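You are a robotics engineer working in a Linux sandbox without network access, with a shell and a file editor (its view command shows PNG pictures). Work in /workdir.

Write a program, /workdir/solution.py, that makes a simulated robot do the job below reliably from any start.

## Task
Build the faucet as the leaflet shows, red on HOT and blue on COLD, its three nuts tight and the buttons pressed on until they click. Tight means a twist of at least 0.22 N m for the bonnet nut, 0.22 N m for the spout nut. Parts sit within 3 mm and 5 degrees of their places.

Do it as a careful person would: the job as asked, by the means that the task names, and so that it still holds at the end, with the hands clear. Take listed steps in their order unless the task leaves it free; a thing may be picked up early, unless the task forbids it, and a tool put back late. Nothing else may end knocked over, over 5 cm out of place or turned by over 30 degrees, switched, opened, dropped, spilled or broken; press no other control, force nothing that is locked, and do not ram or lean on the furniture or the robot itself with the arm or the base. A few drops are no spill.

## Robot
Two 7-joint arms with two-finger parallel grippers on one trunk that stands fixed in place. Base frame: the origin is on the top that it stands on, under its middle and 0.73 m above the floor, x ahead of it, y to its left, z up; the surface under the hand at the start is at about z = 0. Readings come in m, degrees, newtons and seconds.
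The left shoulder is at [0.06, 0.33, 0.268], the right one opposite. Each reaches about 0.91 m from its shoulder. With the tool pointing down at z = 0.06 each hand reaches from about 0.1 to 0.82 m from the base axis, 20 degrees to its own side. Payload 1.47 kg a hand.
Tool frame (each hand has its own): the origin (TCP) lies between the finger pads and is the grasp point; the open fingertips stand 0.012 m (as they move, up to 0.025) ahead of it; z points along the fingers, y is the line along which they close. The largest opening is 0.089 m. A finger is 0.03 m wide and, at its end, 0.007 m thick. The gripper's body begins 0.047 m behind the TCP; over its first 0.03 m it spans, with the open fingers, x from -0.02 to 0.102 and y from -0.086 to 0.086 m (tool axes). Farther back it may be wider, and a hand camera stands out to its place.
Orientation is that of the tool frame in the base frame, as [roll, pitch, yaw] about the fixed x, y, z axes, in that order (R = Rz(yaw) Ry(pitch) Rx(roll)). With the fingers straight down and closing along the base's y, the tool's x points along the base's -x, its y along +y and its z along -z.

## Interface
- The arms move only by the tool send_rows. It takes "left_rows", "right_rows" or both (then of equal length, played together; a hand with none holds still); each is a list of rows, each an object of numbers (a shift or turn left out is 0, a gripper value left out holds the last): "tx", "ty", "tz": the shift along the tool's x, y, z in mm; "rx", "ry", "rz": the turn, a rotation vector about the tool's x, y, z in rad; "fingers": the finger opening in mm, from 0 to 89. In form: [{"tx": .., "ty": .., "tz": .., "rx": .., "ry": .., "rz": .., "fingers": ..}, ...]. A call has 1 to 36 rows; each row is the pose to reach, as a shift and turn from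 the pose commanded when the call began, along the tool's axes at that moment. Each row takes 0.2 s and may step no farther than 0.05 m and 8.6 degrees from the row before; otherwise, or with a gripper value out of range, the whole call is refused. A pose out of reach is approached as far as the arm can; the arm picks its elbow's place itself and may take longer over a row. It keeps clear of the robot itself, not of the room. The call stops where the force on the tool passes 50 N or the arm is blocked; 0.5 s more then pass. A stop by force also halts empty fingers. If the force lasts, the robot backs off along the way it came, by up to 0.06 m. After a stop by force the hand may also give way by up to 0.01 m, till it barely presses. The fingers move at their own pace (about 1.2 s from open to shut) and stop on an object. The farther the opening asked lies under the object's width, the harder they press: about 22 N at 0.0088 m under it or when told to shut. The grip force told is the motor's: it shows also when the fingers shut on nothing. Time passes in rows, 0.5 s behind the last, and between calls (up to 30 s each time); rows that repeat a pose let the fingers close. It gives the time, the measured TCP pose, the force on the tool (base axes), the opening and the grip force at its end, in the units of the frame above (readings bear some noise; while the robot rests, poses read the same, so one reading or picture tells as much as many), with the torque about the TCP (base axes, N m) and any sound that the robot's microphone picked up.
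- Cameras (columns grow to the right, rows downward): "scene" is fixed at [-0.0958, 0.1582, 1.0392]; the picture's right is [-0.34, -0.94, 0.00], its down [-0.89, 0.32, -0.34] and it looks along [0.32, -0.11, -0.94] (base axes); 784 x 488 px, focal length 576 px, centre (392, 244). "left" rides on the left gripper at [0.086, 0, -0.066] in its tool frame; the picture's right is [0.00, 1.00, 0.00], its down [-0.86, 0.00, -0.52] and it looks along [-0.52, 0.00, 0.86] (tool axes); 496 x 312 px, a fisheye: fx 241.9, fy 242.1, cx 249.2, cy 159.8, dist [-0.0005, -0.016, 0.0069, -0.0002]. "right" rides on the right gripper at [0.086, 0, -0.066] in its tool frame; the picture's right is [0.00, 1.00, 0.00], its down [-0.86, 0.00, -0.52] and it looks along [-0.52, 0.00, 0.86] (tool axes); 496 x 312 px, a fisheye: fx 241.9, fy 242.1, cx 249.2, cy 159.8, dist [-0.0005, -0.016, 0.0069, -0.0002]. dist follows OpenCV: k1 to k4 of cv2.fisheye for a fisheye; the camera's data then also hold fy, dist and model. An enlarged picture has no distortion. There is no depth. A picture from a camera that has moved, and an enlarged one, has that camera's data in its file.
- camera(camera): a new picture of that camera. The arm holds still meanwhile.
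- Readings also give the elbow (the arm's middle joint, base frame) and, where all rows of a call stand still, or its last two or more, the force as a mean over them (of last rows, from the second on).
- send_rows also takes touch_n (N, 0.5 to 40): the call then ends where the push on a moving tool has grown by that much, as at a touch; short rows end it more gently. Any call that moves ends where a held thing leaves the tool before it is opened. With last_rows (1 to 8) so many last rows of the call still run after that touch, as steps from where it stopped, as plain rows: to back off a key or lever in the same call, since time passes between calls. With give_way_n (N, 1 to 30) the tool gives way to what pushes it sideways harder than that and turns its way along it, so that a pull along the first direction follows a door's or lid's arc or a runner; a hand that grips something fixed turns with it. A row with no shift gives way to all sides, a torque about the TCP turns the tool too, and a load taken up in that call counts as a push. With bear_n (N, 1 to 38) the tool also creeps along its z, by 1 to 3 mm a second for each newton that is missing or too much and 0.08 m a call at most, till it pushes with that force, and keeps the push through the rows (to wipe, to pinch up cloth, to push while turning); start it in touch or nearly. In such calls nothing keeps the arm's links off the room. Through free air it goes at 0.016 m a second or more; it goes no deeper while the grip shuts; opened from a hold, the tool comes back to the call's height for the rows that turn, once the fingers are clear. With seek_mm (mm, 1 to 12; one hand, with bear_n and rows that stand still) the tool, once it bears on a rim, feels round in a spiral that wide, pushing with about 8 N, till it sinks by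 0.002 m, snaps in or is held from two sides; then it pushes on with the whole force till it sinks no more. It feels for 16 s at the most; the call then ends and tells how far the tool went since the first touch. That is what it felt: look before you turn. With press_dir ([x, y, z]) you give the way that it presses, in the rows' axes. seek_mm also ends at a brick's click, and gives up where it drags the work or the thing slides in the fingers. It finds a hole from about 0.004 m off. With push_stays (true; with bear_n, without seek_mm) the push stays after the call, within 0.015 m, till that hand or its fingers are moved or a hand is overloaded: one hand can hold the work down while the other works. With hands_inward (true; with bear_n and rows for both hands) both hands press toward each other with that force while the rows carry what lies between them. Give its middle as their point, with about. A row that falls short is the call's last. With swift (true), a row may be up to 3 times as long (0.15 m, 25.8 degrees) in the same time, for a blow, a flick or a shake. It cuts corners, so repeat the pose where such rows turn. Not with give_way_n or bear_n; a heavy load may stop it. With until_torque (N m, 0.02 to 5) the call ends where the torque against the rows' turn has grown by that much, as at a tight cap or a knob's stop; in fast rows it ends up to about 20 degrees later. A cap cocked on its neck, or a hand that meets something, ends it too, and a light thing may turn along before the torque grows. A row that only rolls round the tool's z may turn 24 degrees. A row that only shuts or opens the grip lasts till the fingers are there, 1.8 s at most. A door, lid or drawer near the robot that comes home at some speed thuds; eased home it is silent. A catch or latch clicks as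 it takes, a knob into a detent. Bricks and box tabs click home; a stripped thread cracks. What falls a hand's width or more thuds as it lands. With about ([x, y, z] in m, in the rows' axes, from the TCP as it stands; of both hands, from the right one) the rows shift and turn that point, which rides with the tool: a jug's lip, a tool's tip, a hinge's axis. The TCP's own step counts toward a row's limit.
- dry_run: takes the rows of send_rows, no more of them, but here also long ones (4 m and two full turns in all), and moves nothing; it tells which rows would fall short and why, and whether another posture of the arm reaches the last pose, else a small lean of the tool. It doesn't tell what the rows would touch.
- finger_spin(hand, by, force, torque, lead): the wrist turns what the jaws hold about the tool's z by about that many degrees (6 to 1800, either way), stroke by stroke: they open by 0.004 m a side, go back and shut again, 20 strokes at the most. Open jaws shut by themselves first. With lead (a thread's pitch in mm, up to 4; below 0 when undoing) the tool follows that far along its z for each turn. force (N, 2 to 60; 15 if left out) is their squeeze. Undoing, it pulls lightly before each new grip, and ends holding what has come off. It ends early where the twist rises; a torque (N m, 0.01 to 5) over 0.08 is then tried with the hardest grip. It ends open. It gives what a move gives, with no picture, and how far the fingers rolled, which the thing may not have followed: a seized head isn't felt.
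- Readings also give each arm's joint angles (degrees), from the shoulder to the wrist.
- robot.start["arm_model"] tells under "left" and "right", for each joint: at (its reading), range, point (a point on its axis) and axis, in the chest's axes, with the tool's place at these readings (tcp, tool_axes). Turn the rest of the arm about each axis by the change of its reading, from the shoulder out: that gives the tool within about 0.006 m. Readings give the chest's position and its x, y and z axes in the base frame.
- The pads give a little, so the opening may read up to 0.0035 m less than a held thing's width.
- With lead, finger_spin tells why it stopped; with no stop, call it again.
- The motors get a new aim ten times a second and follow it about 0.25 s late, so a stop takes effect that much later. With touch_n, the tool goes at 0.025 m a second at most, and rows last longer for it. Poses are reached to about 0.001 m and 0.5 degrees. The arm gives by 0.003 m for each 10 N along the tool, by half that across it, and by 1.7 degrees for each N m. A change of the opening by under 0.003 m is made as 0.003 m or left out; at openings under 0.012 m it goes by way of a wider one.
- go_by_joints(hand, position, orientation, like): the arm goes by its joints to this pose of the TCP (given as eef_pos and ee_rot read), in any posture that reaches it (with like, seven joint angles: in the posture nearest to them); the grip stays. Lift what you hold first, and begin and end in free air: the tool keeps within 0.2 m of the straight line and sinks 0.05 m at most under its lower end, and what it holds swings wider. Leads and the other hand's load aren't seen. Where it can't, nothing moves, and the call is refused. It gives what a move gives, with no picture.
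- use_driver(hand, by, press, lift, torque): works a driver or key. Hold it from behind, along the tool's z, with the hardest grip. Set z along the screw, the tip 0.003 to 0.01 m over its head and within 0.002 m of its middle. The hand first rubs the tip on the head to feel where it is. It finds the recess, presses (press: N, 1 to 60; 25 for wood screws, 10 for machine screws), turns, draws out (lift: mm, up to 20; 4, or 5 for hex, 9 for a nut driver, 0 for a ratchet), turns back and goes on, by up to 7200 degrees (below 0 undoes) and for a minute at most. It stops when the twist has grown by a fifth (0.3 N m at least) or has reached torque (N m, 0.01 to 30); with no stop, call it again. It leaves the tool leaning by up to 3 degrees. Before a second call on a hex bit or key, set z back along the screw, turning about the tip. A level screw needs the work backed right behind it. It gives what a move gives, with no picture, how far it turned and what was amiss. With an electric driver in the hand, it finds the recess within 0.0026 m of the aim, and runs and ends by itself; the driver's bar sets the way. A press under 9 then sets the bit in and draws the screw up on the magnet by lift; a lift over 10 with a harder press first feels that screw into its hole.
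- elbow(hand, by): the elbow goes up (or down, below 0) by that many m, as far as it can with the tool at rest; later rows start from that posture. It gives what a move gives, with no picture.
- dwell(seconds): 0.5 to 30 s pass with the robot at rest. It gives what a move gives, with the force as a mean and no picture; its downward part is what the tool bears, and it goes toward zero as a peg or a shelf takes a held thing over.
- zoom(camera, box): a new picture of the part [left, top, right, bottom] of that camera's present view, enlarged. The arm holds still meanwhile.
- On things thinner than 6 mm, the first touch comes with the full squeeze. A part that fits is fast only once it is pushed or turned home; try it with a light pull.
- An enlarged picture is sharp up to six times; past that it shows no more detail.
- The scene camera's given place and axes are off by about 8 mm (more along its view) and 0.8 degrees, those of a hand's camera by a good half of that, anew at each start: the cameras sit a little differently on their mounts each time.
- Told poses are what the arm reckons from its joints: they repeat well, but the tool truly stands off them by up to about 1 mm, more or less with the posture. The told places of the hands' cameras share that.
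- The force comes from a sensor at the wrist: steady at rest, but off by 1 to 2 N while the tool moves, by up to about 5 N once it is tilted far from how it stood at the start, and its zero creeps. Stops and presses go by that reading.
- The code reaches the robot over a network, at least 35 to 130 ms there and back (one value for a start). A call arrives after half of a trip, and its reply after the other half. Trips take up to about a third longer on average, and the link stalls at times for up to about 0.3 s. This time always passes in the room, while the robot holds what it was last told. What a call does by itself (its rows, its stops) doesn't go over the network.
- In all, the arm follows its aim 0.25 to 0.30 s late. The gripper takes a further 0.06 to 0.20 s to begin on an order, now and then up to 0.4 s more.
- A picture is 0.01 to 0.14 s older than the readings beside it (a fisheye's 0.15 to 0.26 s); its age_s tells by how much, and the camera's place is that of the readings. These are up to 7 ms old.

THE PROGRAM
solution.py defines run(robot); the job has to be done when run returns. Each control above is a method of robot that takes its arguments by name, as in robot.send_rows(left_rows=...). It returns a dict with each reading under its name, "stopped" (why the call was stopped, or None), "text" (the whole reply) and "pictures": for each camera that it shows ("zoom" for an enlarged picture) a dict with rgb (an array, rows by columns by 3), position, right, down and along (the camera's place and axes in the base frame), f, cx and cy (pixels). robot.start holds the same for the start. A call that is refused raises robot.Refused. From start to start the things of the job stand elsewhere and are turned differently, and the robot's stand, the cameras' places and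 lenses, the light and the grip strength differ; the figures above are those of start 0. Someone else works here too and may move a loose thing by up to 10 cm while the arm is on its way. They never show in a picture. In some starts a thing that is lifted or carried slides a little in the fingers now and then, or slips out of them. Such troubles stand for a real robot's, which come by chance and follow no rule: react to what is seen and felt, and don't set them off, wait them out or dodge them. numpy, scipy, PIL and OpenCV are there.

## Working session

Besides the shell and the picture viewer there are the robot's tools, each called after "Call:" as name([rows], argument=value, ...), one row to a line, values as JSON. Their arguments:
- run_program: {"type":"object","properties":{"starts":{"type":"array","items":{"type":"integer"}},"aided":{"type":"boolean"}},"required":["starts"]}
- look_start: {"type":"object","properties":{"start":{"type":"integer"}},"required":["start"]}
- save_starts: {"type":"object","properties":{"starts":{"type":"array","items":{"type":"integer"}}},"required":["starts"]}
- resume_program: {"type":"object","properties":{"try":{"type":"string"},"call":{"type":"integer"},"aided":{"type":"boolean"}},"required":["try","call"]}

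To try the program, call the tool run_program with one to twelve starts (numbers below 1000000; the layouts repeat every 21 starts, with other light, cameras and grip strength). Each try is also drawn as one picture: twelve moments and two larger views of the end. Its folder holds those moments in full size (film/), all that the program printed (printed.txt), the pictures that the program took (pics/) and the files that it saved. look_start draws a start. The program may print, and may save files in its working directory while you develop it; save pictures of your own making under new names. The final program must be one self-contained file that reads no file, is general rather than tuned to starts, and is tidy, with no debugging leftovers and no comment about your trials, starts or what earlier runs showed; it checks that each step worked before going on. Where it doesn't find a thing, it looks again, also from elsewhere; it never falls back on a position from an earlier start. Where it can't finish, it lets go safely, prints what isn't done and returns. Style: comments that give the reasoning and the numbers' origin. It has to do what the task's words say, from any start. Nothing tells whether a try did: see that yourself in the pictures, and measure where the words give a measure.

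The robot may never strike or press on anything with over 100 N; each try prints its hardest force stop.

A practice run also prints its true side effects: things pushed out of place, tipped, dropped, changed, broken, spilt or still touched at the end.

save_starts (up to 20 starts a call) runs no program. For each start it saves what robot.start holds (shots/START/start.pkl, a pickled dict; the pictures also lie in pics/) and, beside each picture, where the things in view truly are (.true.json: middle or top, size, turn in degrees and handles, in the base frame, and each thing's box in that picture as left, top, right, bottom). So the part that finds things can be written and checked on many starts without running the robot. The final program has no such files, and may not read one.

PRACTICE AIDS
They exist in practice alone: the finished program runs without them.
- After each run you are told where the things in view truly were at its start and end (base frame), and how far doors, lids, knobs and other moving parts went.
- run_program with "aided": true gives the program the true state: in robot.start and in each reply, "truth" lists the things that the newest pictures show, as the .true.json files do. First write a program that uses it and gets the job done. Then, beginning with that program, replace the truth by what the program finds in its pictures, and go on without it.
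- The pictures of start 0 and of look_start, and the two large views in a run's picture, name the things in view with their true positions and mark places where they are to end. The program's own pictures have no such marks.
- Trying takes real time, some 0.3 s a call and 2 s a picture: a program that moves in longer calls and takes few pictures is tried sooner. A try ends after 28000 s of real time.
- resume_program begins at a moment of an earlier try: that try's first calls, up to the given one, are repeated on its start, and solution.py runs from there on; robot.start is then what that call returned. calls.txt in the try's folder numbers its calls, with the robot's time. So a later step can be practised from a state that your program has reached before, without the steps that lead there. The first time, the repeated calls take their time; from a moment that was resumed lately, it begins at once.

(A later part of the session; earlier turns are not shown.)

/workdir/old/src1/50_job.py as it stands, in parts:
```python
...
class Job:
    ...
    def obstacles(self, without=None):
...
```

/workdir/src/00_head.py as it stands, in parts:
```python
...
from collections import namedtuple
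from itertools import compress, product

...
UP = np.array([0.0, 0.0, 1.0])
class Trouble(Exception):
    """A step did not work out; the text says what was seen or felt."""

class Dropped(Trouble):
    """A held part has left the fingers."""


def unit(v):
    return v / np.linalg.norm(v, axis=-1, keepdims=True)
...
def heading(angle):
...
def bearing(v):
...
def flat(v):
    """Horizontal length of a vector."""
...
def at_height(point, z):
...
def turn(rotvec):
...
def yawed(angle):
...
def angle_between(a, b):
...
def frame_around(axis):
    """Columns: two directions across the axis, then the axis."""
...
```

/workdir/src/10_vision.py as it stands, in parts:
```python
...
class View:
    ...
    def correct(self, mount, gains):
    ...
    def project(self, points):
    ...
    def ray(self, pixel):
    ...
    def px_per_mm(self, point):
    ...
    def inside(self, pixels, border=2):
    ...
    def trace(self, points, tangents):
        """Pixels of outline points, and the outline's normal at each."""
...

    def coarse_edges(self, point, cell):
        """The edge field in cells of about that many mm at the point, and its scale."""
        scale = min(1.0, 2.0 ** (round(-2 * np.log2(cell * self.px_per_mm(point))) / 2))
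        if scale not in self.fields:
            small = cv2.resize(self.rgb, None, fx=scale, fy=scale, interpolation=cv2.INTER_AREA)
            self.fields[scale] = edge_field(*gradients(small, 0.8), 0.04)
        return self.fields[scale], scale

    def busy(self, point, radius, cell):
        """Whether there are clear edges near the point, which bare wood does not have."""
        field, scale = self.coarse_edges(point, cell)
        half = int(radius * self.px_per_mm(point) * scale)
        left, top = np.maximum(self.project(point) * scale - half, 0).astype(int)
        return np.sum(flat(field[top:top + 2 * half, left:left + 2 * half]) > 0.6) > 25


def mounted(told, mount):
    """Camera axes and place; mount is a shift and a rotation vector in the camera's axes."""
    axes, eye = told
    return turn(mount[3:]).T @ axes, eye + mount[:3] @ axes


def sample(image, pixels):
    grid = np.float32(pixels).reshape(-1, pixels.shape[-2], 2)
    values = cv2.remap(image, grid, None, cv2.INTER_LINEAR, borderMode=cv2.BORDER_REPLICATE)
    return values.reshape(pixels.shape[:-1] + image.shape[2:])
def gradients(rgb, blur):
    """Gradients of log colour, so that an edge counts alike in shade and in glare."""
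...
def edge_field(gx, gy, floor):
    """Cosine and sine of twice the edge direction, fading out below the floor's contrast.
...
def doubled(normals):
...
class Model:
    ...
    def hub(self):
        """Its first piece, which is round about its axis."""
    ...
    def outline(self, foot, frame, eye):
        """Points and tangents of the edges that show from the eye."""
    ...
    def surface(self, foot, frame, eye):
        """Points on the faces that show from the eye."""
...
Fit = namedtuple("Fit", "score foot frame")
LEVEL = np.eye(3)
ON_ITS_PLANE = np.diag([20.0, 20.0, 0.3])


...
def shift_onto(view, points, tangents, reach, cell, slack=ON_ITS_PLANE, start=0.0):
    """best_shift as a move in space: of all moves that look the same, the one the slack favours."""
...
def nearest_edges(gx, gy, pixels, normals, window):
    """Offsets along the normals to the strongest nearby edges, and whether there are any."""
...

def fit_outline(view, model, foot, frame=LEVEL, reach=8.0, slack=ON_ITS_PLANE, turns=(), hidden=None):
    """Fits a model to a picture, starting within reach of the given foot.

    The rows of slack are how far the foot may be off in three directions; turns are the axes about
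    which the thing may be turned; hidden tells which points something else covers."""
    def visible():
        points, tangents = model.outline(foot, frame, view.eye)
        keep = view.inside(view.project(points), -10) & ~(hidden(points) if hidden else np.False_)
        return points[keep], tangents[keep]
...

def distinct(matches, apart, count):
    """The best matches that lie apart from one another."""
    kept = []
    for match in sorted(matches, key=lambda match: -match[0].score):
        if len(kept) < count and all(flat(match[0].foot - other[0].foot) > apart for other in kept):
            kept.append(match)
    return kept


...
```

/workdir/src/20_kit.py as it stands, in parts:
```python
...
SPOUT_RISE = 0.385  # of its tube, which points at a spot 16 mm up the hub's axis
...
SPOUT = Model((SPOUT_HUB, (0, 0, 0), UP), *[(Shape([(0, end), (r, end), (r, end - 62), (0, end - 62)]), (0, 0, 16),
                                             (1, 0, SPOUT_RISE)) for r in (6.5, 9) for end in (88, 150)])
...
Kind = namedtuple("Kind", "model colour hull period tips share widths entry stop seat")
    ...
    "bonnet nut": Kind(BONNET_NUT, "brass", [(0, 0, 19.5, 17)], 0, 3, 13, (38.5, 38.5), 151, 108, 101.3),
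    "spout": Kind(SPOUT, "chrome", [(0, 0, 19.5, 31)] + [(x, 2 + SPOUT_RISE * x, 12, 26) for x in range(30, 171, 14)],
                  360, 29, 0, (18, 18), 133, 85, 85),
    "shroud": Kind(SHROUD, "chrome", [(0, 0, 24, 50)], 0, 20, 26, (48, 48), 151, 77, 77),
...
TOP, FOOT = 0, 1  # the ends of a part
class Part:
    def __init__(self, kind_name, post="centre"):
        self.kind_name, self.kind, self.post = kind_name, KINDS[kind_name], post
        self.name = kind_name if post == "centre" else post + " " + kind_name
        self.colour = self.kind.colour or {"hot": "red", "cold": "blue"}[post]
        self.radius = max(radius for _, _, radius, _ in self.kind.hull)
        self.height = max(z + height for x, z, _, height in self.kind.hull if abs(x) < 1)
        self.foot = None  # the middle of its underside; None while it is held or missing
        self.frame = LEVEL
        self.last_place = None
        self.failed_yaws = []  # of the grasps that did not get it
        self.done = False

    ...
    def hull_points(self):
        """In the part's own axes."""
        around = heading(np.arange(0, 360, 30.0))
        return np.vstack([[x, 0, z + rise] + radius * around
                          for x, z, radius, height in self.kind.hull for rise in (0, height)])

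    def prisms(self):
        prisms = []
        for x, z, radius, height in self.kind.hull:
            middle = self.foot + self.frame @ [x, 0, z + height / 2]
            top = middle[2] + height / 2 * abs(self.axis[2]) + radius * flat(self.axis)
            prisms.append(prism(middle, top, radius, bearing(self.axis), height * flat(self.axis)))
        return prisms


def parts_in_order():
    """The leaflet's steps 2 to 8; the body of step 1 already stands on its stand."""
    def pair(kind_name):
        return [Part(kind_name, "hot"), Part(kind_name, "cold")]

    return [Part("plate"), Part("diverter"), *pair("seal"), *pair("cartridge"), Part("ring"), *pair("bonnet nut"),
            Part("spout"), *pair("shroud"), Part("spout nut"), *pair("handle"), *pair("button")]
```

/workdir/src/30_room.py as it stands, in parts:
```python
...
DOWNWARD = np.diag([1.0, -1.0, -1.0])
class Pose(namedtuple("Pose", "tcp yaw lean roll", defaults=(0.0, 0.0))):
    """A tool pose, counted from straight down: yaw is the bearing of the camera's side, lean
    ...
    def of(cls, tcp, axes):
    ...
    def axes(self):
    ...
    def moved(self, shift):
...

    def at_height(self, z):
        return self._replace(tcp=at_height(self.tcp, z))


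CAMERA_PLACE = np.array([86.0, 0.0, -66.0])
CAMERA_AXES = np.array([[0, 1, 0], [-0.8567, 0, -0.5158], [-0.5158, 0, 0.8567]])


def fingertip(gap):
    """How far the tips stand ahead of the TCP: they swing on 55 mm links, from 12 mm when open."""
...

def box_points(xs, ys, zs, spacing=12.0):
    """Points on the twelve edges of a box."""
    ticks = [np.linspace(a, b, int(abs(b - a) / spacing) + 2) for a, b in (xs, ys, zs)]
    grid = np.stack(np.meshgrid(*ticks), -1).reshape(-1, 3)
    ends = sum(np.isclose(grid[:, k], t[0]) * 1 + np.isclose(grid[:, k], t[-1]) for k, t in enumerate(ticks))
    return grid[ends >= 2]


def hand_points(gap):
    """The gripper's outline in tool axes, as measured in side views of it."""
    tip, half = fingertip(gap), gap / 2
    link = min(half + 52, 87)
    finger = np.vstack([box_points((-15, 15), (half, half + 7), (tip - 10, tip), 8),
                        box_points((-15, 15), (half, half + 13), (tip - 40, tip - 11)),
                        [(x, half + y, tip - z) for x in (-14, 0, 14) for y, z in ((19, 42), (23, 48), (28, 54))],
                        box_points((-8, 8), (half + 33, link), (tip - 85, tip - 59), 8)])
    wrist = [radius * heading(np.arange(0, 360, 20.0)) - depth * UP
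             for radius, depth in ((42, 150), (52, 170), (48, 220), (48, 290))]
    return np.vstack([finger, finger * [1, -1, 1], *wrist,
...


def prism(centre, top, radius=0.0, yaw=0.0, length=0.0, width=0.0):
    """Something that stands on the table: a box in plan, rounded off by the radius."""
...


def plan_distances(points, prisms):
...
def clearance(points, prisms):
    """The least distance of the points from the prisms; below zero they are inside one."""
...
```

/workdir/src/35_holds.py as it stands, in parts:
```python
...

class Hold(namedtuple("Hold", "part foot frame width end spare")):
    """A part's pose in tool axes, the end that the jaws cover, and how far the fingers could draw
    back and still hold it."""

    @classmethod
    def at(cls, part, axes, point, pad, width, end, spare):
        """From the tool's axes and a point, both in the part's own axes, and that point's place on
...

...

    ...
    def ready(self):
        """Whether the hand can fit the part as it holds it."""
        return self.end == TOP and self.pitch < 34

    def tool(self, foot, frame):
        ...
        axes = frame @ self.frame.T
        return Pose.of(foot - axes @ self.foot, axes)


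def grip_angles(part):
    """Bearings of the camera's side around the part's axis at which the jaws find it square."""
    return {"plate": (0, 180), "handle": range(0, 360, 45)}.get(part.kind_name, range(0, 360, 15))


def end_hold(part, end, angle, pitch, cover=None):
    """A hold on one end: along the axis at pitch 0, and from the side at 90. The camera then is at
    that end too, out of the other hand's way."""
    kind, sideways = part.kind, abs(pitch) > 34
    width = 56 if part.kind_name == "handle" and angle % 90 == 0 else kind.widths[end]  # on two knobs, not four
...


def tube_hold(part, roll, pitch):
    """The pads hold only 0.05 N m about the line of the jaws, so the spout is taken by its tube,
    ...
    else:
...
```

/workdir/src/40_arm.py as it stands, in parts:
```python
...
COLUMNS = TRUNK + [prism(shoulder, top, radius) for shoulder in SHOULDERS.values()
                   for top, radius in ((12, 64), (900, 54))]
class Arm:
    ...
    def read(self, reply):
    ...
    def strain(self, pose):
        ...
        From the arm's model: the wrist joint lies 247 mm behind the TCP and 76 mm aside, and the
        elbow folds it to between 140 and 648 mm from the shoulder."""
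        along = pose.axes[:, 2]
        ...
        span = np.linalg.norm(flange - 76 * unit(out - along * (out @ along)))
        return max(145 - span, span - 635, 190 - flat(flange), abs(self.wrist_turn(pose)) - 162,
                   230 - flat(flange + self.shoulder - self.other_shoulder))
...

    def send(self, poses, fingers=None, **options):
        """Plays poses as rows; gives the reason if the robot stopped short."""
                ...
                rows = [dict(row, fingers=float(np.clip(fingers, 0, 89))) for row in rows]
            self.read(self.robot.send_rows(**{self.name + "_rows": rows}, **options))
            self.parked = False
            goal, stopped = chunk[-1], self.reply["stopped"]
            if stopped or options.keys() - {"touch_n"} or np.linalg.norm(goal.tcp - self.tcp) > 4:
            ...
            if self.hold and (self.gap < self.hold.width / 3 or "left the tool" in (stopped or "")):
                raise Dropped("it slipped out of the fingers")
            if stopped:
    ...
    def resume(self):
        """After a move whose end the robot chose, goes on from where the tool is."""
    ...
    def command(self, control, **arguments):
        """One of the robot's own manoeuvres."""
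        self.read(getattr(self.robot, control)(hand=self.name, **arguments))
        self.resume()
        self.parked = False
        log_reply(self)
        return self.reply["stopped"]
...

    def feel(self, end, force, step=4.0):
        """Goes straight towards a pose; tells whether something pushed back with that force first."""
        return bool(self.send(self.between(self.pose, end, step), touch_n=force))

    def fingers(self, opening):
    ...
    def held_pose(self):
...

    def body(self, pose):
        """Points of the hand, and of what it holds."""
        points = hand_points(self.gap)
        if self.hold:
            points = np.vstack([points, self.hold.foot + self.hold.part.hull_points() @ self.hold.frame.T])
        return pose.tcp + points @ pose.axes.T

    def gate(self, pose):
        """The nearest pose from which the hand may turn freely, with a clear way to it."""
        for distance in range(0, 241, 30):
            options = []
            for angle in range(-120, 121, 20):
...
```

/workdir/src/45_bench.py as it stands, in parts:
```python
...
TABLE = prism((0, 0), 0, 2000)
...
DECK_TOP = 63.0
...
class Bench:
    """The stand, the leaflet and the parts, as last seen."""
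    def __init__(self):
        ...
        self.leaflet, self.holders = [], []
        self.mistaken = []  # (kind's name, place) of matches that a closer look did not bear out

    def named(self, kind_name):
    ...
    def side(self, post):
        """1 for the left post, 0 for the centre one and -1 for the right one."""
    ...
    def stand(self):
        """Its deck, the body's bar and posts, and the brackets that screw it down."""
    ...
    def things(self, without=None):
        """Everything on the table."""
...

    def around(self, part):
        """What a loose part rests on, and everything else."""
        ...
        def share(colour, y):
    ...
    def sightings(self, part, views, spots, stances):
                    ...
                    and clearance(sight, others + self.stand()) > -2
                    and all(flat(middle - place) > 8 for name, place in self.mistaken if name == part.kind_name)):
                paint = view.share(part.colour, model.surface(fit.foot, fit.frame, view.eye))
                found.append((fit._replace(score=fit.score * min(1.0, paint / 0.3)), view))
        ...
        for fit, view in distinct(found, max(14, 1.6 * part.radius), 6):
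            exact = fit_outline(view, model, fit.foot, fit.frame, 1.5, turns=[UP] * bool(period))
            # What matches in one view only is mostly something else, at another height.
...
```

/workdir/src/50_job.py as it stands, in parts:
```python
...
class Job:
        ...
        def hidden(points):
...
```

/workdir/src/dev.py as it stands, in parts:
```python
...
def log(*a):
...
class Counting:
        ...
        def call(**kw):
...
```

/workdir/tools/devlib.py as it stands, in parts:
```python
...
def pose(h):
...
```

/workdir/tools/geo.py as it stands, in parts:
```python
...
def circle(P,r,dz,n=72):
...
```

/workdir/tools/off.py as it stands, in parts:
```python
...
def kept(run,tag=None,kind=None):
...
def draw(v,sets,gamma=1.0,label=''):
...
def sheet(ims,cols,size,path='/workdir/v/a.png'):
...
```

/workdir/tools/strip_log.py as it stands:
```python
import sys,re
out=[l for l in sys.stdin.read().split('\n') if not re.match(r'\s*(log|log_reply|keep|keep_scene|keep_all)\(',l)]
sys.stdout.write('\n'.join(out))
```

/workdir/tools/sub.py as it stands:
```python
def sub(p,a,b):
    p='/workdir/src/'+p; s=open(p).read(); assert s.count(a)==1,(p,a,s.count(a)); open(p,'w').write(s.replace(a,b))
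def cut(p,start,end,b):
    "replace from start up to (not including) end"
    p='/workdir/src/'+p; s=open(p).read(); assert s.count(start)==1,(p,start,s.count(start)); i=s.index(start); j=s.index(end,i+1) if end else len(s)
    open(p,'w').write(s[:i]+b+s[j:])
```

```bash
cd /workdir && rm -rf old/src3 && cp -r src old/src3 && sed -i 's/(log|log_reply|keep|keep_scene|keep_all)/(log|log_reply|keep|keep_scene|keep_all|dev_\\w+)/' tools/strip_log.py && python3 - <<'E'
import sys; sys.path.insert(0,'tools')
from sub import *
# ---- vision
sub('10_vision.py','''        return np.sum(flat(field[top:top + 2 * half, left:left + 2 * half]) > 0.6) > 25
''','''        return np.sum(flat(field[top:top + 2 * half, left:left + 2 * half]) > 0.6) > 25

    def fresh_edges(self, before):
        """The pixels with clear edges, where an earlier view from about the same place had none."""
        corners = np.float32([[0, 0], [1, 0], [1, 1], [0, 1]]) * self.rgb.shape[1::-1]
        rays = np.array([self.ray(corner) for corner in corners])
        on_table = self.eye - rays * self.eye[2] / rays[:, 2:]
        warp = cv2.getPerspectiveTransform(np.float32(before.project(on_table)), np.float32(corners))
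        old = cv2.warpPerspective(before.rgb, warp, self.rgb.shape[1::-1], borderMode=cv2.BORDER_REPLICATE)
        new, old = (flat(edge_field(*gradients(rgb, 1.0), 0.04)) for rgb in (self.rgb, old))
        return np.uint8((new > 0.5) & (cv2.dilate(old, np.ones((5, 5))) < 0.25))
''')
cut('10_vision.py','def fit_outline(','def distinct(','''def fit_outline(views, model, foot, frame=LEVEL, reach=8.0, slack=ON_ITS_PLANE, turns=(), hidden=None):
    """Fits a model to one or two views, starting within reach of the given foot.

    The rows of slack are how far the foot may be off in three directions; turns are the axes about
    which the thing may be turned; hidden tells which points something else covers from an eye."""
    def visible(view):
        points, tangents = model.outline(foot, frame, view.eye)
        keep = view.inside(view.project(points), -10) & ~(hidden(points, view.eye) if hidden else np.False_)
        return points[keep], tangents[keep], len(points)

    expected, freedom = foot, slack
    for view in views:
        start = foot
        for span in (reach, min(reach, 2.0)):
            points, tangents, _ = visible(view)
            if len(points) < 10:
                return Fit(0.0, foot, frame)
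            foot = foot + shift_onto(view, points, tangents, span, 0.4, freedom, foot - start)[0]
        # One view leaves the distance open, and the next one settles it.
        freedom = frame_around(unit(points.mean(0) - view.eye)).T * [[0.5], [0.5], [20]]
    # Edge errors hang together along a rim, so each point counts as good to only 1.5 px.
    prior = 1.5 * block_diag(np.linalg.inv(slack).T, np.eye(len(turns)) / 20)
    for window in (0.7, 0.55, 0.4, 0.3, 0.25):
        middle, terms, scores = points.mean(0), [], []
        for view in views:
            points, tangents, whole = visible(view)
            if len(points) < 10:
                return Fit(0.0, foot, frame)
            pixels, normals = view.trace(points, tangents)
            width = np.clip(round(window * view.px_per_mm(middle)), 2, 20)
            gx, gy, field = view.fine_edges()
            offsets, found = nearest_edges(gx, gy, pixels, normals, width)
            motions = list(np.eye(3)) + [np.radians(np.cross(axis, points - middle)) for axis in turns]
            slopes = [((view.project(points + 0.1 * m) - pixels) * normals).sum(1) * 10 for m in motions]
            terms.append([np.column_stack(slopes), offsets, found & view.inside(pixels), 0 * offsets + 0.35 * width])
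            agreement = (sample(field, pixels) * doubled(normals)).sum(1) @ view.inside(pixels)
            # A few points at the picture's border can match by chance, so they count as half the outline.
            scores.append(agreement / max(len(points), whole / 2))
        jacobian, offsets, found, spread = map(np.concatenate, zip(*terms))
        pull = prior.T @ prior @ np.r_[expected - foot, np.zeros(len(turns))]
        step = np.zeros(len(prior))
        for _ in range(4):
            weight = found / (1 + ((offsets - jacobian @ step) / spread) ** 2)
            step = np.linalg.solve(jacobian.T * weight @ jacobian + prior.T @ prior,
                                   jacobian.T @ (weight * offsets) + pull)
        tip = turn(np.radians(step[3:] @ np.reshape(turns, (-1, 3))))
        foot, frame = middle + tip @ (foot - middle) + step[:3], tip @ frame
    return Fit(float(np.mean(scores)), foot, frame)


def try_stances(view, model, stances, spot, reach, cell):
    """A model's best match around a spot in each stance: a frame, and the foot's place over the spot."""
    fits = []
    for frame, offset in stances:
        move, score = shift_onto(view, *model.outline(spot + offset, frame, view.eye), reach, cell)
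        fits.append(Fit(score, spot + offset + move, frame))
    return fits


def scan(views, model, stances, spots, reach, cell=0.8):
    """The best match of any stance, for each spot and view."""
    matches = []
    frame, offset = stances[0]
    middles = spots + np.median(model.outline(offset, frame, 1000 * UP)[0][:, 2]) * UP
    for view in views:
        near = view.inside(view.project(middles), -reach * view.px_per_mm(middles[0]) / 2)
        matches += [(max(try_stances(view, model, stances, spot, reach, cell), key=by_score), view)
                    for spot, middle in zip(spots[near], middles[near]) if view.busy(middle, reach + 10, cell)]
    return matches


''')
sub('10_vision.py','''    def coarse_edges(self, point, cell):''','''    def fine_edges(self):
        if "fine" not in self.fields:
            gx, gy = gradients(self.rgb, 1.1)
            self.fields["fine"] = gx, gy, edge_field(gx, gy, 0.015)
        return self.fields["fine"]

    def coarse_edges(self, point, cell):''')
sub('10_vision.py','''ON_ITS_PLANE = np.diag([20.0, 20.0, 0.3])
''','''ON_ITS_PLANE, ANYWHERE = np.diag([20.0, 20.0, 0.3]), np.diag([20.0, 20.0, 20.0])
''')
# ---- room
cut('30_room.py','def hand_points(gap):','def prism(','''def hand_boxes(gap):
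    """The gripper as boxes (ranges of x, y and z in tool axes), measured in side views of it."""
    tip, half = fingertip(gap), gap / 2
    finger = np.array([[(-width, width), (half + inner, min(half + outer, 87)), (tip - far, tip - near)]
                       for width, inner, outer, near, far in ((15, 0, 7, 0, 10), (15, 0, 13, 11, 40), (14, 0, 20, 42, 47),
                                                              (14, 0, 28, 52, 58), (8, 33, 52, 59, 85))])
    palm, drive, camera = [(-27, 27), (-50, 50), (-100, -45)], [(-57, -35), (-20, 20), (-125, -80)], \\
        [(72, 107), (-18, 18), (-105, -60)]
    return np.vstack([finger, finger * [[1], [-1], [1]], [palm, drive, camera]])


@lru_cache(maxsize=200)
def hand_points(gap):
    """The outline of the gripper and of the wrist behind it, in tool axes."""
    wrist = [radius * heading(np.arange(0, 360, 20.0)) - depth * UP
             for radius, depth in ((42, 150), (52, 170), (48, 220), (48, 290))]
    return np.vstack([box_points(*box, 9 if box[2].max() > -45 else 18) for box in hand_boxes(gap)] + wrist)


def hand_distances(points, gap):
    """How far points in tool axes lie from the gripper; below zero they are inside it."""
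    boxes = hand_boxes(gap)
    beyond = abs(points[..., None, :] - boxes.mean(2)) - np.ptp(boxes, axis=2) / 2
    return (np.linalg.norm(np.maximum(beyond, 0), axis=-1) + np.minimum(beyond.max(-1), 0)).min(-1)


''')
sub('30_room.py','def box_points(xs, ys, zs, spacing=12.0):','def box_points(xs, ys, zs, spacing):')
sub('30_room.py','''    def at_height(self, z):
        return self._replace(tcp=at_height(self.tcp, z))
''','''    def at_height(self, z):
        return self._replace(tcp=at_height(self.tcp, z))

    def back(self, distance):
        return self.moved(-distance * self.axes[:, 2])

    def hand(self, gap):
        return self.tcp + hand_points(gap) @ self.axes.T
''')
sub('00_head.py','from itertools import','from functools import lru_cache\nfrom itertools import')
# ---- kit
cut('20_kit.py','''        self.foot = None  # the middle''','''    def prisms(self):''','''        around = heading(np.arange(0, 360, 30.0))
        self.hull = np.vstack([[x, 0, z + rise] + radius * around  # points in its own axes
                               for x, z, radius, height in self.kind.hull for rise in (0, height)])
        self.centre = (self.hull.min(0) + self.hull.max(0)) / 2
        self.extent = np.linalg.norm(self.hull - self.centre, axis=1).max()
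        self.foot = None  # the middle of its underside; None while it is held or missing
        self.frame = LEVEL
        self.last_place = None
        self.failed_yaws = []  # of the grasps that did not get it
        self.done = False

    def lose(self, near):
        self.foot, self.last_place = None, near

    @property
    def axis(self):
        return self.frame[:, 2]

    @property
    def middle(self):
        return self.foot + self.frame @ self.centre

    @property
    def yaw(self):
        return bearing(self.frame[:, 0])

    @property
    def top(self):
        return max(top for _, _, top, *_ in self.prisms())

    def stance(self, frame):
        """The frame, and the foot's place when the part rests like that with its middle over a spot."""
        return frame, at_height(-frame @ self.centre, -(self.hull @ frame[2]).min())

    def stances(self):
        """The ways in which it may come to rest after a fall, so finely that its outline is within
        2.5 mm of one. The spout tips onto its nozzle by up to 14 degrees, or lies on its side."""
        tips = {"plate": [(0, 0), (90, 0), (180, 0)], "spout": [(0, 0), (0, 7), (0, 14), (96, 0), (-96, 0)],
                "handle": [(0, 0), (20, 0), (14, 14), (160, 0), (113, 113), (180, 0)]}
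        stances = []
        for tip in tips.get(self.kind_name, [(tilt, 0) for tilt in range(0, 181, 15)]):
            tipped = turn(np.radians([*tip, 0]))
            sweep = self.extent * (1 if self.kind.period else flat(tipped[:, 2]))
            period = 360 if flat(tipped[:, 2]) > 0.1 else self.kind.period
            stances += [self.stance(yawed(yaw) @ tipped)
                        for yaw in np.linspace(0, period, int(np.radians(period) * sweep / 5) + 1, endpoint=False)]
        return stances

''')
E
grep -n "hull_points\|\.middle" src/[3-9]*.py | grep -v "self.middle\|bench.middle" | cut -c1-170
```

```text
src/40_arm.py:152:            points = np.vstack([points, self.hold.foot + self.hold.part.hull_points() @ self.hold.frame.T])
src/45_bench.py:55:        under = (plan_distances(part.middle, things) < 0) & (np.transpose(things)[2] < part.top)
src/50_job.py:194:        points = hold.foot + hold.part.hull_points() @ hold.frame.T
src/50_job.py:204:        top, options = at_height(part.middle, part.top), []
src/50_job.py:255:            room = clearance(part.foot + (part.hull_points() * [1, 1, 0]) @ part.frame.T, others)
src/50_job.py:302:                clearance(part.foot + part.hull_points() @ part.frame.T, self.bench.stand()) < 3
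```

```bash
cd /workdir && python3 - <<'E'
import sys; sys.path.insert(0,'tools')
from sub import *
sub('20_kit.py','''    "spout": Kind(SPOUT, "chrome", [(0, 0, 19.5, 31)] + [(x, 2 + SPOUT_RISE * x, 12, 26) for x in range(30, 171, 14)],
                  360, 29, 0, (18, 18), 133, 85, 85),''','''    "spout": Kind(SPOUT, "chrome", [(0, 0, 19.5, 31), (175, 45, 12, 40)]
                  + [(x, 2 + SPOUT_RISE * x, 12, 26) for x in range(30, 171, 14)], 360, 29, 0, (18, 18), 133, 85, 85),''')
# ---- holds
sub('35_holds.py','''class Hold(namedtuple(''','''MOST_LEAN = 41  # of a hand on the table or at a post, before its knuckles come down on what lies there


class Hold(namedtuple(''')
sub('35_holds.py','self.pitch < 34','self.pitch < MOST_LEAN')
sub('35_holds.py','abs(pitch) > 34','abs(pitch) > MOST_LEAN')
sub('35_holds.py','''        return Pose.of(foot - axes @ self.foot, axes)
''','''        return Pose.of(foot - axes @ self.foot, axes)

    def hull(self):
        return self.foot + self.part.hull @ self.frame.T

    def approach(self, pose):
        """Back from the tool's pose on the part, until the tips are 8 mm short of it."""
        points = self.hull()
        return pose.back(fingertip(self.width) + 8 - points[abs(points[:, 0]) < 30, 2].min())
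''')
cut('35_holds.py','def tube_hold(',None,'''def tube_hold(part, distance, roll, pitch):
    """The spout swivels in the pads unless they are on its tube within 21 mm of its balance point,
    91 mm from the hub. For fitting, the hand comes from above with its camera over the hub."""
    along = unit(np.array([1.0, 0.0, SPOUT_RISE]))
    axes = turn(np.radians(roll) * along) @ Pose(None, 0, pitch + 21).axes if roll else Pose(None, 180, pitch).axes
    point = np.array([distance, 0, 16 + SPOUT_RISE * distance])
    return Hold.at(part, axes, point, (0, 14), 18, FOOT if roll else TOP, 10)


def table_holds(part):
    """The holds that a hand from above may get on a part as it lies."""
    leans, down = range(-40, 41, 8), -UP @ part.frame
    if part.kind_name == "spout":  # from the side, the hand leaves room for the other one
        holds = [tube_hold(part, 107 if roll else CAMERA_PLACE[0], roll, lean)
                 for roll in range(-120, 121, 15) for lean in leans if not 0 < abs(roll) < 60]
    else:
        holds = []
        for end, angle in product((TOP, FOOT), grip_angles(part)):
            x, y, z = end_hold(part, end, angle, 0).frame @ down
            plumb = np.degrees(np.arctan2(x, z)) * (z < 0.99)  # the pitch at which the hand is most upright
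            holds += [end_hold(part, end, angle, plumb + lean) for lean in leans if -MOST_LEAN < plumb + lean < 100]
    return [hold for hold in holds
            if abs(hold.frame[1] @ down) < 0.45 and angle_between(hold.frame[2], down) < MOST_LEAN]


def next_holds(hold):
    """The holds with which the other hand can take a part over: on its free end, and with the jaws
    crossed, so that each pair squares what the other cannot."""
    part = hold.part
    if part.kind_name == "spout":
        return [tube_hold(part, 72, 0, lean) for lean in (0, 8)]
    jaws = bearing(hold.frame[1] * [1, 1 if hold.end == FOOT else -1, 1])
    angles = grip_angles(part) if part.kind_name == "plate" else (round(jaws), round(jaws) + 180)
    return [end_hold(part, TOP if hold.end == FOOT else FOOT, angle, 0) for angle in angles]
''')
# ---- arm
sub('40_arm.py','''        return max(145 - span,''','''        return max(172 - span,''')
sub('40_arm.py','''elbow folds it to between 140 and 648 mm from the shoulder."""''','''elbow folds it to between 170 and 648 mm from the shoulder."""''')
sub('40_arm.py','''            self.read(self.robot.send_rows(**{self.name + "_rows": rows}, **options))
            self.parked = False
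''','''            self.call("send_rows", **{self.name + "_rows": rows}, **options)
''')
sub('40_arm.py','''                raise Dropped("it slipped out of the fingers")''','''                self.hold.part.lose(self.held_pose()[0])
                log("DROPPED", self.hold.part.name, self.hold.part.last_place, self.pose)
                self.hold = None
                self.robot.dwell(seconds=2)  # for it to come to rest
                raise Trouble("it slipped out of the fingers")''')
sub('00_head.py','''class Dropped(Trouble):
    """A held part has left the fingers."""


''','')
sub('40_arm.py','''    def send(self, poses,''','''    def call(self, control, **arguments):
        try:
            self.read(getattr(self.robot, control)(**arguments))
        except self.robot.Refused as refusal:
            raise Trouble(str(refusal)) from refusal
        self.parked = False

    def send(self, poses,''')
sub('40_arm.py','''        self.read(getattr(self.robot, control)(hand=self.name, **arguments))
        self.resume()
        self.parked = False
''','''        self.call(control, hand=self.name, **arguments)
        self.resume()
''')
sub('40_arm.py','''    def feel(self, end, force, step=4.0):''','''    def feel(self, end, force, step=4.0, **options):''')
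sub('40_arm.py','''touch_n=force))''','''touch_n=force, **options))''')
cut('40_arm.py','    def body(self, pose):','    def gate(','''    def body(self, pose):
        """Points of the hand, and of what it holds."""
        points = pose.hand(self.gap)
        return np.vstack([points, pose.tcp + self.hold.hull() @ pose.axes.T]) if self.hold else points

    def hides(self, points, eye):
        """Which points the hand covers from an eye; its pads give by 3 mm."""
        sight = points[:, None] + np.arange(2, 50, 2.5)[:, None] * unit(eye - points)[:, None]
        return (hand_distances((sight - self.tcp) @ self.axes, self.gap + 3) < 0).any(1)

''')
# ---- bench
sub('45_bench.py','''        self.mistaken = []  # (kind's name, place) of matches that a closer look did not bear out
''','''        self.strays = []  # places where something lies that is not known yet
''')
sub('45_bench.py','''    def around(self, part):''','''    def obstacles(self):
        """What a way across the table passes over; a stray may be as large as a shroud."""
        return [TABLE] + self.things() + [prism(place, place[2] + 50, 30) for place in self.strays]

    def around(self, part):''')
sub('45_bench.py','''> -2
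                    and all(flat(middle - place) > 8 for name, place in self.mistaken if name == part.kind_name)):''','''> -2):''')
sub('45_bench.py','fit_outline(view, model','fit_outline([view], model')
with open('src/45_bench.py','a') as f: f.write('''
    # ---- parts that have fallen or been moved

    def leads(self, view, before):
        """Where a view has edges that an earlier one had not, and that no known part accounts for."""
        fresh = view.fresh_edges(before)
        for part in self.parts:
            if part.foot is not None:
                outline = cv2.convexHull(np.int32(view.project(part.foot + part.hull @ part.frame.T)))
                cv2.drawContours(fresh, [outline], 0, 0, cv2.FILLED)
                cv2.drawContours(fresh, [outline], 0, 0, 13)
        count, labels = cv2.connectedComponents(cv2.dilate(fresh, np.ones((11, 11))))
        places = []
        for label in range(1, count):
            pixels = np.argwhere((labels == label) & (fresh > 0))[:, ::-1]
            if len(pixels) > 40:  # a third of a button's outline
                ray = view.ray((pixels.min(0) + pixels.max(0)) / 2)
                for level in (0, DECK_TOP + 7):  # its middle is some 10 mm over what it lies on
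                    place = at_height(view.eye + ray * (level + 10 - view.eye[2]) / ray[2], level)
                    if not level or plan_distances(place, self.stand()[:1]) < 0:
                        places.append(place)
        return places

    def rival(self, part, fit):
        """The known part of the same colour that stands where this one seems to, if any."""
        middle = fit.foot + part.height / 2 * fit.frame[:, 2]
        return next((other for other in self.parts if other is not part and other.foot is not None
                     and other.colour == part.colour and clearance(middle[None], other.prisms()) < -2), None)

    def rate(self, part, views, fit):
        """Discounts a fit that lacks the part's colour. Chrome mostly mirrors what is around it."""
        paint = np.mean([view.share(part.colour, part.kind.model.surface(fit.foot, fit.frame, view.eye)) for view in views])
        return fit._replace(score=fit.score * min(1.0, paint / (0.12 if part.colour == "chrome" else 0.3)))

    def matches(self, part, view, spot, reach, cell):
        """The part's best matches around a spot, whichever way it lies; the best first."""
        fits = try_stances(view, part.kind.model, part.stances(), spot, reach, cell)
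        fits = sorted((fit for fit in fits if not self.rival(part, fit)), key=by_score)[:-41:-1]
        return sorted((self.rate(part, [view], fit) for fit in fits), key=by_score)[::-1]

    def identify(self, part, views, spot):
        """The part's pose from two close views. Some parts look nearly the same upside down, so
        both ways up are fitted; the usual one wins a tie."""
        def refine(fit, reach):
            turns = LEVEL if part.kind.period else frame_around(fit.frame[:, 2]).T[:2]
            fit = self.rate(part, views, fit_outline(views, part.kind.model, fit.foot, fit.frame, reach, ANYWHERE, turns))
            return fit._replace(score=(fit.score + 0.01 * fit.frame[2, 2]) * (not self.rival(part, fit)))

        def flipped(fit):
            return Fit(0, fit.foot + part.height * fit.frame[:, 2], fit.frame @ DOWNWARD)

        starts = []
        for fit in self.matches(part, views[0], spot, 10, 0.6):
            if len(starts) < 5 and all(angle_between(fit.frame[:, 2], other.frame[:, 2]) > 25 for other in starts):
                starts.append(fit)
        best = max((refine(fit, 8) for fit in starts), key=by_score, default=Fit(0.0, spot, LEVEL))
        log("ways", [(round(f.score, 2), round(angle_between(f.frame[:, 2], UP))) for f in (best, refine(best, 1), refine(flipped(best), 1))])
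        return max(best, refine(best, 1), refine(flipped(best), 1), key=by_score)

    def record(self, part, fit):
        """Takes a fit for the part's pose. Near flat on the table, it lies quite flat."""
        part.foot, part.frame = fit.foot, fit.frame
        if flat(part.axis) < 0.1 and (part.foot + part.hull @ part.frame.T)[:, 2].min() < 2:
            middle, upright = part.middle, part.axis[2] > 0
            part.frame, offset = part.stance(yawed(part.yaw) @ (LEVEL if upright else DOWNWARD))
            part.foot = at_height(middle, 0) + offset
        self.strays = [place for place in self.strays if plan_distances(place, part.prisms()).min() > 25]
        for other in self.parts:
            if other is not part and other.foot is not None and not other.done \\
                    and clearance(other.middle[None], part.prisms()) < -6 and other.foot[2] >= part.foot[2] - 20:
                other.lose(other.middle)  # two things cannot stand in one place
''')
E
cat > tools/t19.py <<'E'
"leads on the forced-drop runs of 028"
ONLY='01234'
exec(open('/workdir/tools/off.py').read())
ims=[]
for run in sorted(glob.glob('/workdir/runs/028_*')):
    run=run.split('/')[-1]; K=[x for x in kept(run,'survey') if x[0].split(':')[0]==run[:3]+'s'+run[9:]]
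    V=[k[2] for k in K]; out,T=pickle.load(open('/workdir/runs/%s/drops.pkl'%run,'rb'))
    st=pickle.load(open(glob.glob('/workdir/runs/%s/state_*.pkl'%run)[0],'rb'))
    b=Bench(); b.middle=st['bench']['middle']; b.frame=st['bench']['frame']
    first=[p['foot'] for p in st['parts'] if p['foot'] is not None]
    L=[]
    for old,new in zip(V[:16],V[-16:]):
        old.gains=new.gains=np.ones(3)
        l=b.leads(new,old); L+=l
        if run==sys.argv[1]:
            im=draw(new,[(np.array(l)+10*UP,(0,0,255))] if l else []); f=new.fresh_edges(old)>0; im[f]=(0,255,0)
            for p in l: cv2.circle(im,tuple(np.int32(new.project(p+10*UP))),14,(0,0,255),2)
            ims.append(im)
    L=np.array(L); C=np.array([1000*np.array(t['centre']) for t in T])
    miss=['%s %.0f %s'%(t['name'],flat(L-c).min(),c) for t,c in zip(T,C) if flat(L-c).min()>18 and min(flat(f-c) for f in first)>6 and 'holder' not in t['name']]
    false=[l for l in L if flat(C-l).min()>35]
    _print(run,len(V),'leads',len(L),'false',len(false),'missed',miss)
sheet(ims,4,370)
E
python3 tools/t19.py 028_start7
```

```text
028_start11 32 leads 253 false 167 missed ['cross handle 23 [437. 249.   8.]']
028_start13 32 leads 333 false 255 missed ['valve shroud 19 [ 160. -272.   25.]']
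028_start15 32 leads 309 false 243 missed ['cover plate 23 [273. -71.   8.]', 'cross handle 19 [385. 144.   8.]', 'valve seal 67 [ 236. -298.    9.]', 'cold cartridge 27 [266.  47.  18.]', 'spray diverter 23 [268. -70.   9.]']
028_start2 32 leads 321 false 266 missed ['cold cartridge 39 [237. 247.  36.]', 'valve shroud 19 [ 382. -229.   25.]']
028_start3 32 leads 372 false 267 missed ['hot cartridge 38 [204. 171.  27.]', 'cold cartridge 22 [264. 207.  14.]', 'cross handle 20 [440. 202.   8.]', 'spray diverter 23 [239. 198.   6.]']
028_start7 32 leads 301 false 213 missed ['swivel spout 18 [330. 325.  68.]']
```

View /workdir/v/a.png

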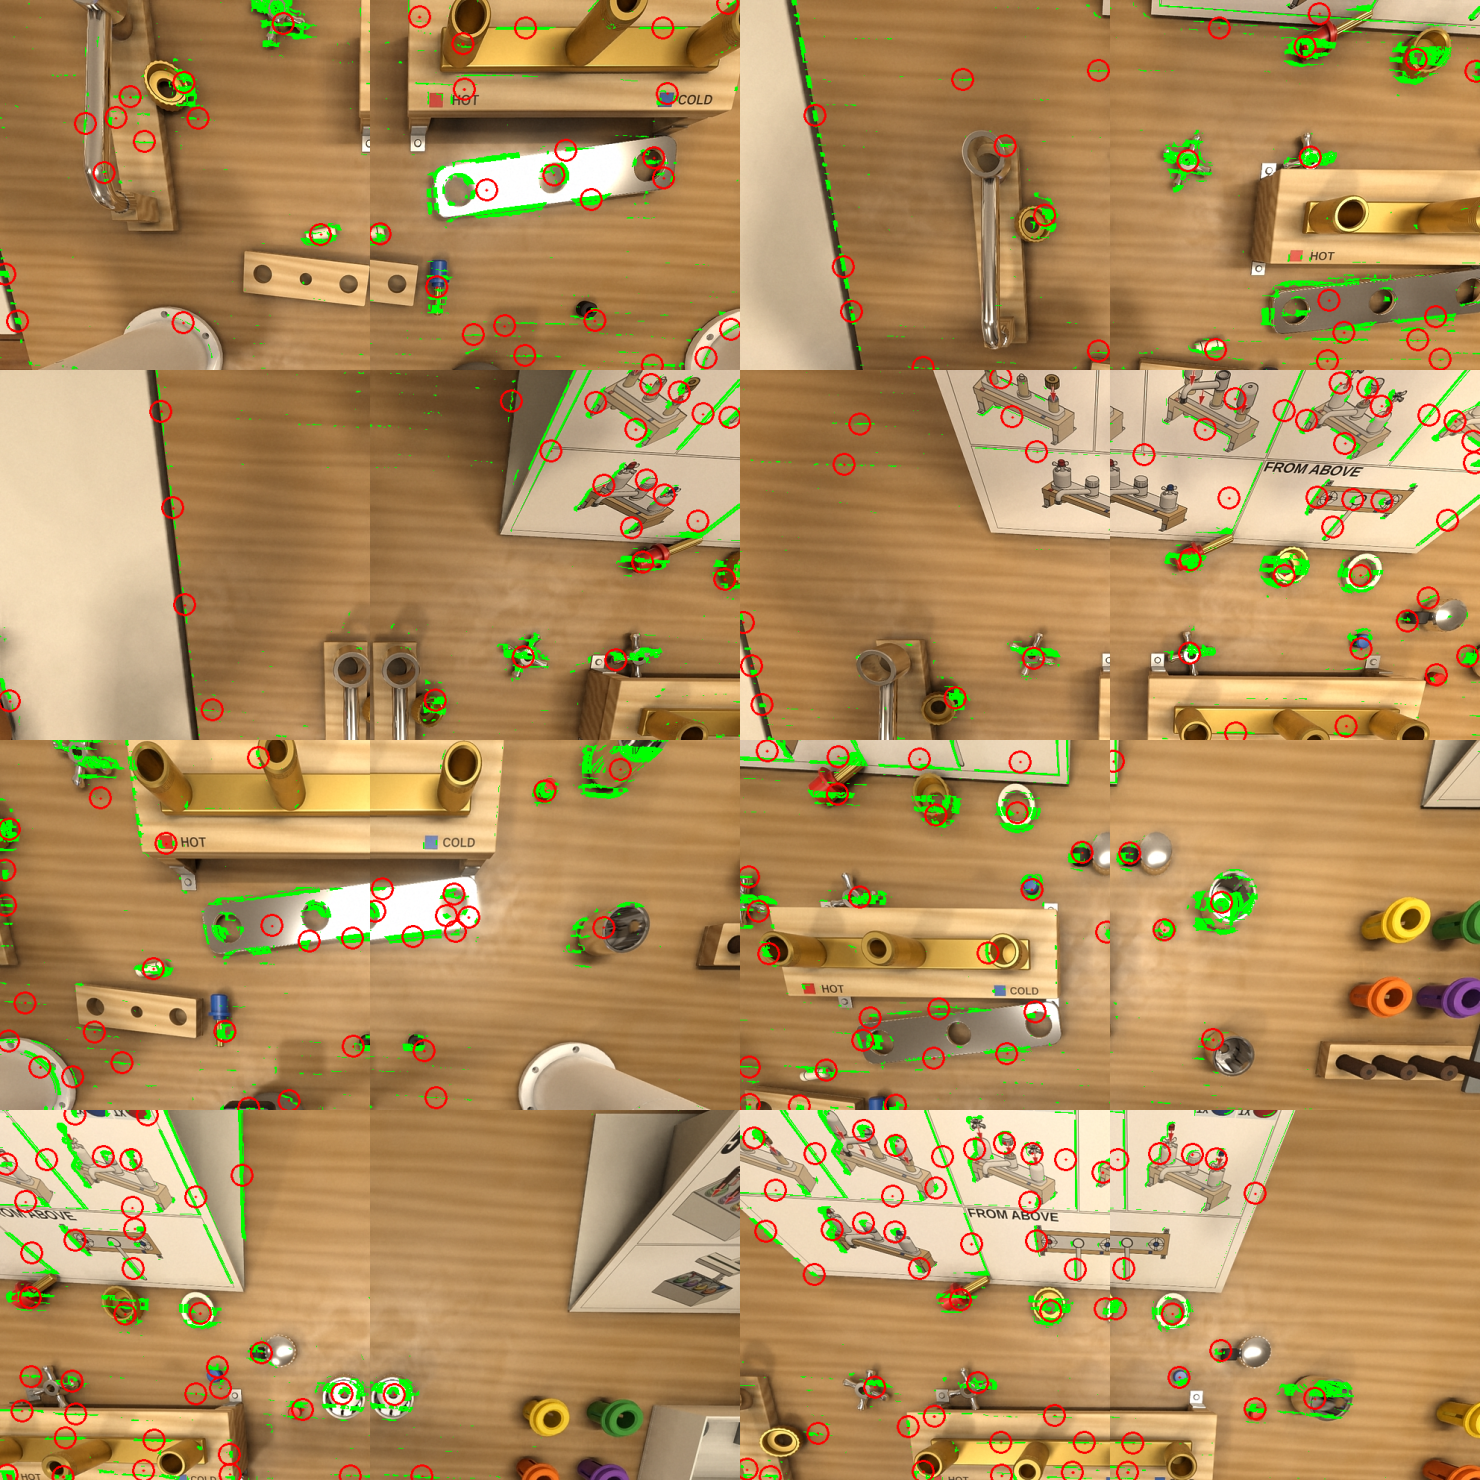

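```bash
cd /workdir && python3 - <<'E'
import sys; sys.path.insert(0,'tools')
from sub import *
cut('10_vision.py','    def fresh_edges(','def mounted(','''    def news(self, before):
        """The pixels that show something that an earlier view from about the same place did not."""
        size = self.rgb.shape[1::-1]
        corners = np.float32([[0, 0], [1, 0], [1, 1], [0, 1]]) * size
        rays = np.array([self.ray(corner) for corner in corners])
        on_table = self.eye - rays * self.eye[2] / rays[:, 2:]
        warp = cv2.getPerspectiveTransform(np.float32(before.project(on_table)), np.float32(corners))
        old = cv2.warpPerspective(before.rgb, warp, size, borderMode=cv2.BORDER_REPLICATE)
        new, old = (cv2.GaussianBlur(np.log(np.float32(rgb) + 20), (0, 0), 1.0) for rgb in (self.rgb, old))
        # The arms' shadows differ, but they are wide and soft, and dim all colours alike.
        shade = cv2.medianBlur(np.uint8(np.clip(128 + 100 * (new - old).mean(2), 0, 255)), 81)
        new -= (shade[..., None] - 128.0) / 100
        near = np.ones((7, 7))  # the two views may be 3 px apart
        differs = np.maximum(new - cv2.dilate(old, near), cv2.erode(old, near) - new).max(2) > 0.15
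        # Where a thing was taken away, the picture differs too, but has no clear edges.
        edges = flat(edge_field(*gradients(self.rgb, 1.0), 0.08)) > 0.3
        return np.uint8(differs) & cv2.dilate(np.uint8(edges), near)


''')
cut('45_bench.py','    def leads(','    def rival(','''    def leads(self, view, before):
        """Where a view shows something new that no known part accounts for, as (place, area)."""
        news = view.news(before)
        for part in self.parts:
            if part.foot is not None:
                outline = cv2.convexHull(np.int32(view.project(part.foot + part.hull @ part.frame.T)))
                cv2.drawContours(news, [outline], 0, 0, cv2.FILLED)
                cv2.drawContours(news, [outline], 0, 0, 13)
        count, labels = cv2.connectedComponents(cv2.dilate(news, np.ones((15, 15))))
        leads = []
        for label in range(1, count):
            pixels = np.argwhere((labels == label) & (news > 0))[:, ::-1]
            ray = view.ray((pixels.min(0) + pixels.max(0)) / 2)
            for level in (0, DECK_TOP + 7):  # its middle is some 10 mm over what it lies on
                place = at_height(view.eye + ray * (level + 10 - view.eye[2]) / ray[2], level)
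                area = len(pixels) / view.px_per_mm(place) ** 2
                room = plan_distances(place, self.leaflet + COLUMNS).min()
                if area > 30 and room > -10 and (not level or plan_distances(place, self.stand()[:1]) < 0):
                    leads.append((place, area))
        return leads

''')
s=open('tools/t19.py').read()
s=s.replace("b.frame=st['bench']['frame']","b.frame=st['bench']['frame']; b.leaflet=st['bench']['leaflet']")
s=s.replace("for old,new in zip(V[:16],V[-16:]):\n        old.gains=new.gains=np.ones(3)\n        l=b.leads(new,old); L+=l","for k,(old,new) in enumerate(zip(V[:16],V[-16:])):\n        for v in (old,new): v.correct(st['arms'][k//8]['mount'],np.ones(3))\n        la=b.leads(new,old); l=[p for p,a in la]; L+=l; A+=[a for p,a in la]").replace("    L=[]\n","    L=[]; A=[]\n").replace("fresh_edges","news")
s=s.replace("false=[l for l in L if flat(C-l).min()>35]","false=[round(a) for l,a in zip(L,A) if flat(C-l).min()>40]").replace("len(false)","sorted(false)")
open('tools/t19.py','w').write(s)
E
python3 tools/t19.py 028_start15
```

```text
028_start11 32 leads 121 false [46, 47, 58, 74, 74, 77, 77, 84, 87, 106, 113, 114, 151, 152, 159, 202, 234, 250, 321, 371, 486, 502, 506, 535, 546, 583, 595, 643, 655, 813, 872, 913, 925, 978, 1122, 1202, 1340, 1594, 1603, 1670, 1714, 1806, 2227, 2546, 2951, 3297, 6222, 6424, 6640, 8706, 8971, 10737, 16492, 17109] missed ['cross handle 27 [437. 249.   8.]']
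028_start13 32 leads 82 false [32, 43, 56, 57, 93, 111, 111, 117, 152, 152, 158, 177, 196, 196, 200, 229, 249, 293, 330, 330, 378, 472, 475, 493, 565, 591, 706, 794, 1035, 1071, 1133, 1143, 1462, 1673, 2916, 9997, 10008, 10393, 11272, 11326, 11341, 18004] missed ['cover plate 40 [230. -49.   7.]', 'valve seal 28 [ 377. -342.   10.]', 'cold cartridge 68 [252. 110.  14.]', 'spray diverter 56 [320.  23.   6.]']
028_start15 32 leads 72 false [30, 34, 38, 43, 59, 68, 78, 112, 129, 158, 209, 211, 285, 326, 363, 367, 466, 477, 480, 511, 533, 545, 695, 795, 907, 930, 942, 1129, 1331, 1354, 1713, 1771, 2050, 2283, 4941, 10027, 12539] missed ['hot cartridge 29 [242.  53.  30.]', 'cross handle 26 [385. 144.   8.]', 'cold cartridge 37 [266.  47.  18.]', 'cross handle 25 [398. 250.   8.]', 'swivel spout 30 [380. 209.  25.]', 'hot button 19 [476.  78.   9.]', 'cold button 24 [ 399. -219.    6.]']
028_start2 32 leads 68 false [38, 38, 39, 41, 49, 55, 59, 69, 74, 76, 87, 96, 117, 144, 170, 174, 196, 198, 216, 277, 436, 599, 722, 728, 746, 866, 1038, 1158, 1281, 2845, 17761, 18033, 20011] missed ['cover plate 33 [252. -54.   7.]', 'valve shroud 19 [ 382. -229.   25.]', 'spray diverter 35 [334.  60.   6.]', 'swivel spout 37 [270. 135.  15.]', 'bonnet nut 32 [298. 141.   9.]', 'hot button 25 [ 398. -215.   56.]']
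028_start3 32 leads 113 false [31, 32, 34, 40, 40, 46, 47, 48, 52, 55, 61, 65, 66, 73, 81, 83, 100, 105, 108, 120, 127, 148, 151, 152, 162, 173, 177, 178, 190, 272, 289, 290, 324, 333, 354, 408, 499, 516, 527, 647, 653, 748, 1102, 1106, 1354, 1496, 2040, 3573, 4400, 5856, 6314, 6804, 11134, 11867, 11931] missed ['hot cartridge 38 [204. 171.  27.]', 'valve seal 27 [ 303. -324.    9.]', 'cold cartridge 28 [264. 207.  14.]', 'spray diverter 24 [239. 198.   6.]', 'swivel spout 27 [399. 158.  33.]', 'cold button 22 [ 361. -152.   79.]']
028_start7 32 leads 103 false [34, 43, 47, 52, 89, 90, 96, 105, 129, 134, 166, 184, 228, 245, 532, 602, 608, 658, 707, 713, 913, 1766, 1883, 2054, 2771, 3520] missed ['swivel spout 40 [330. 325.  68.]']
```

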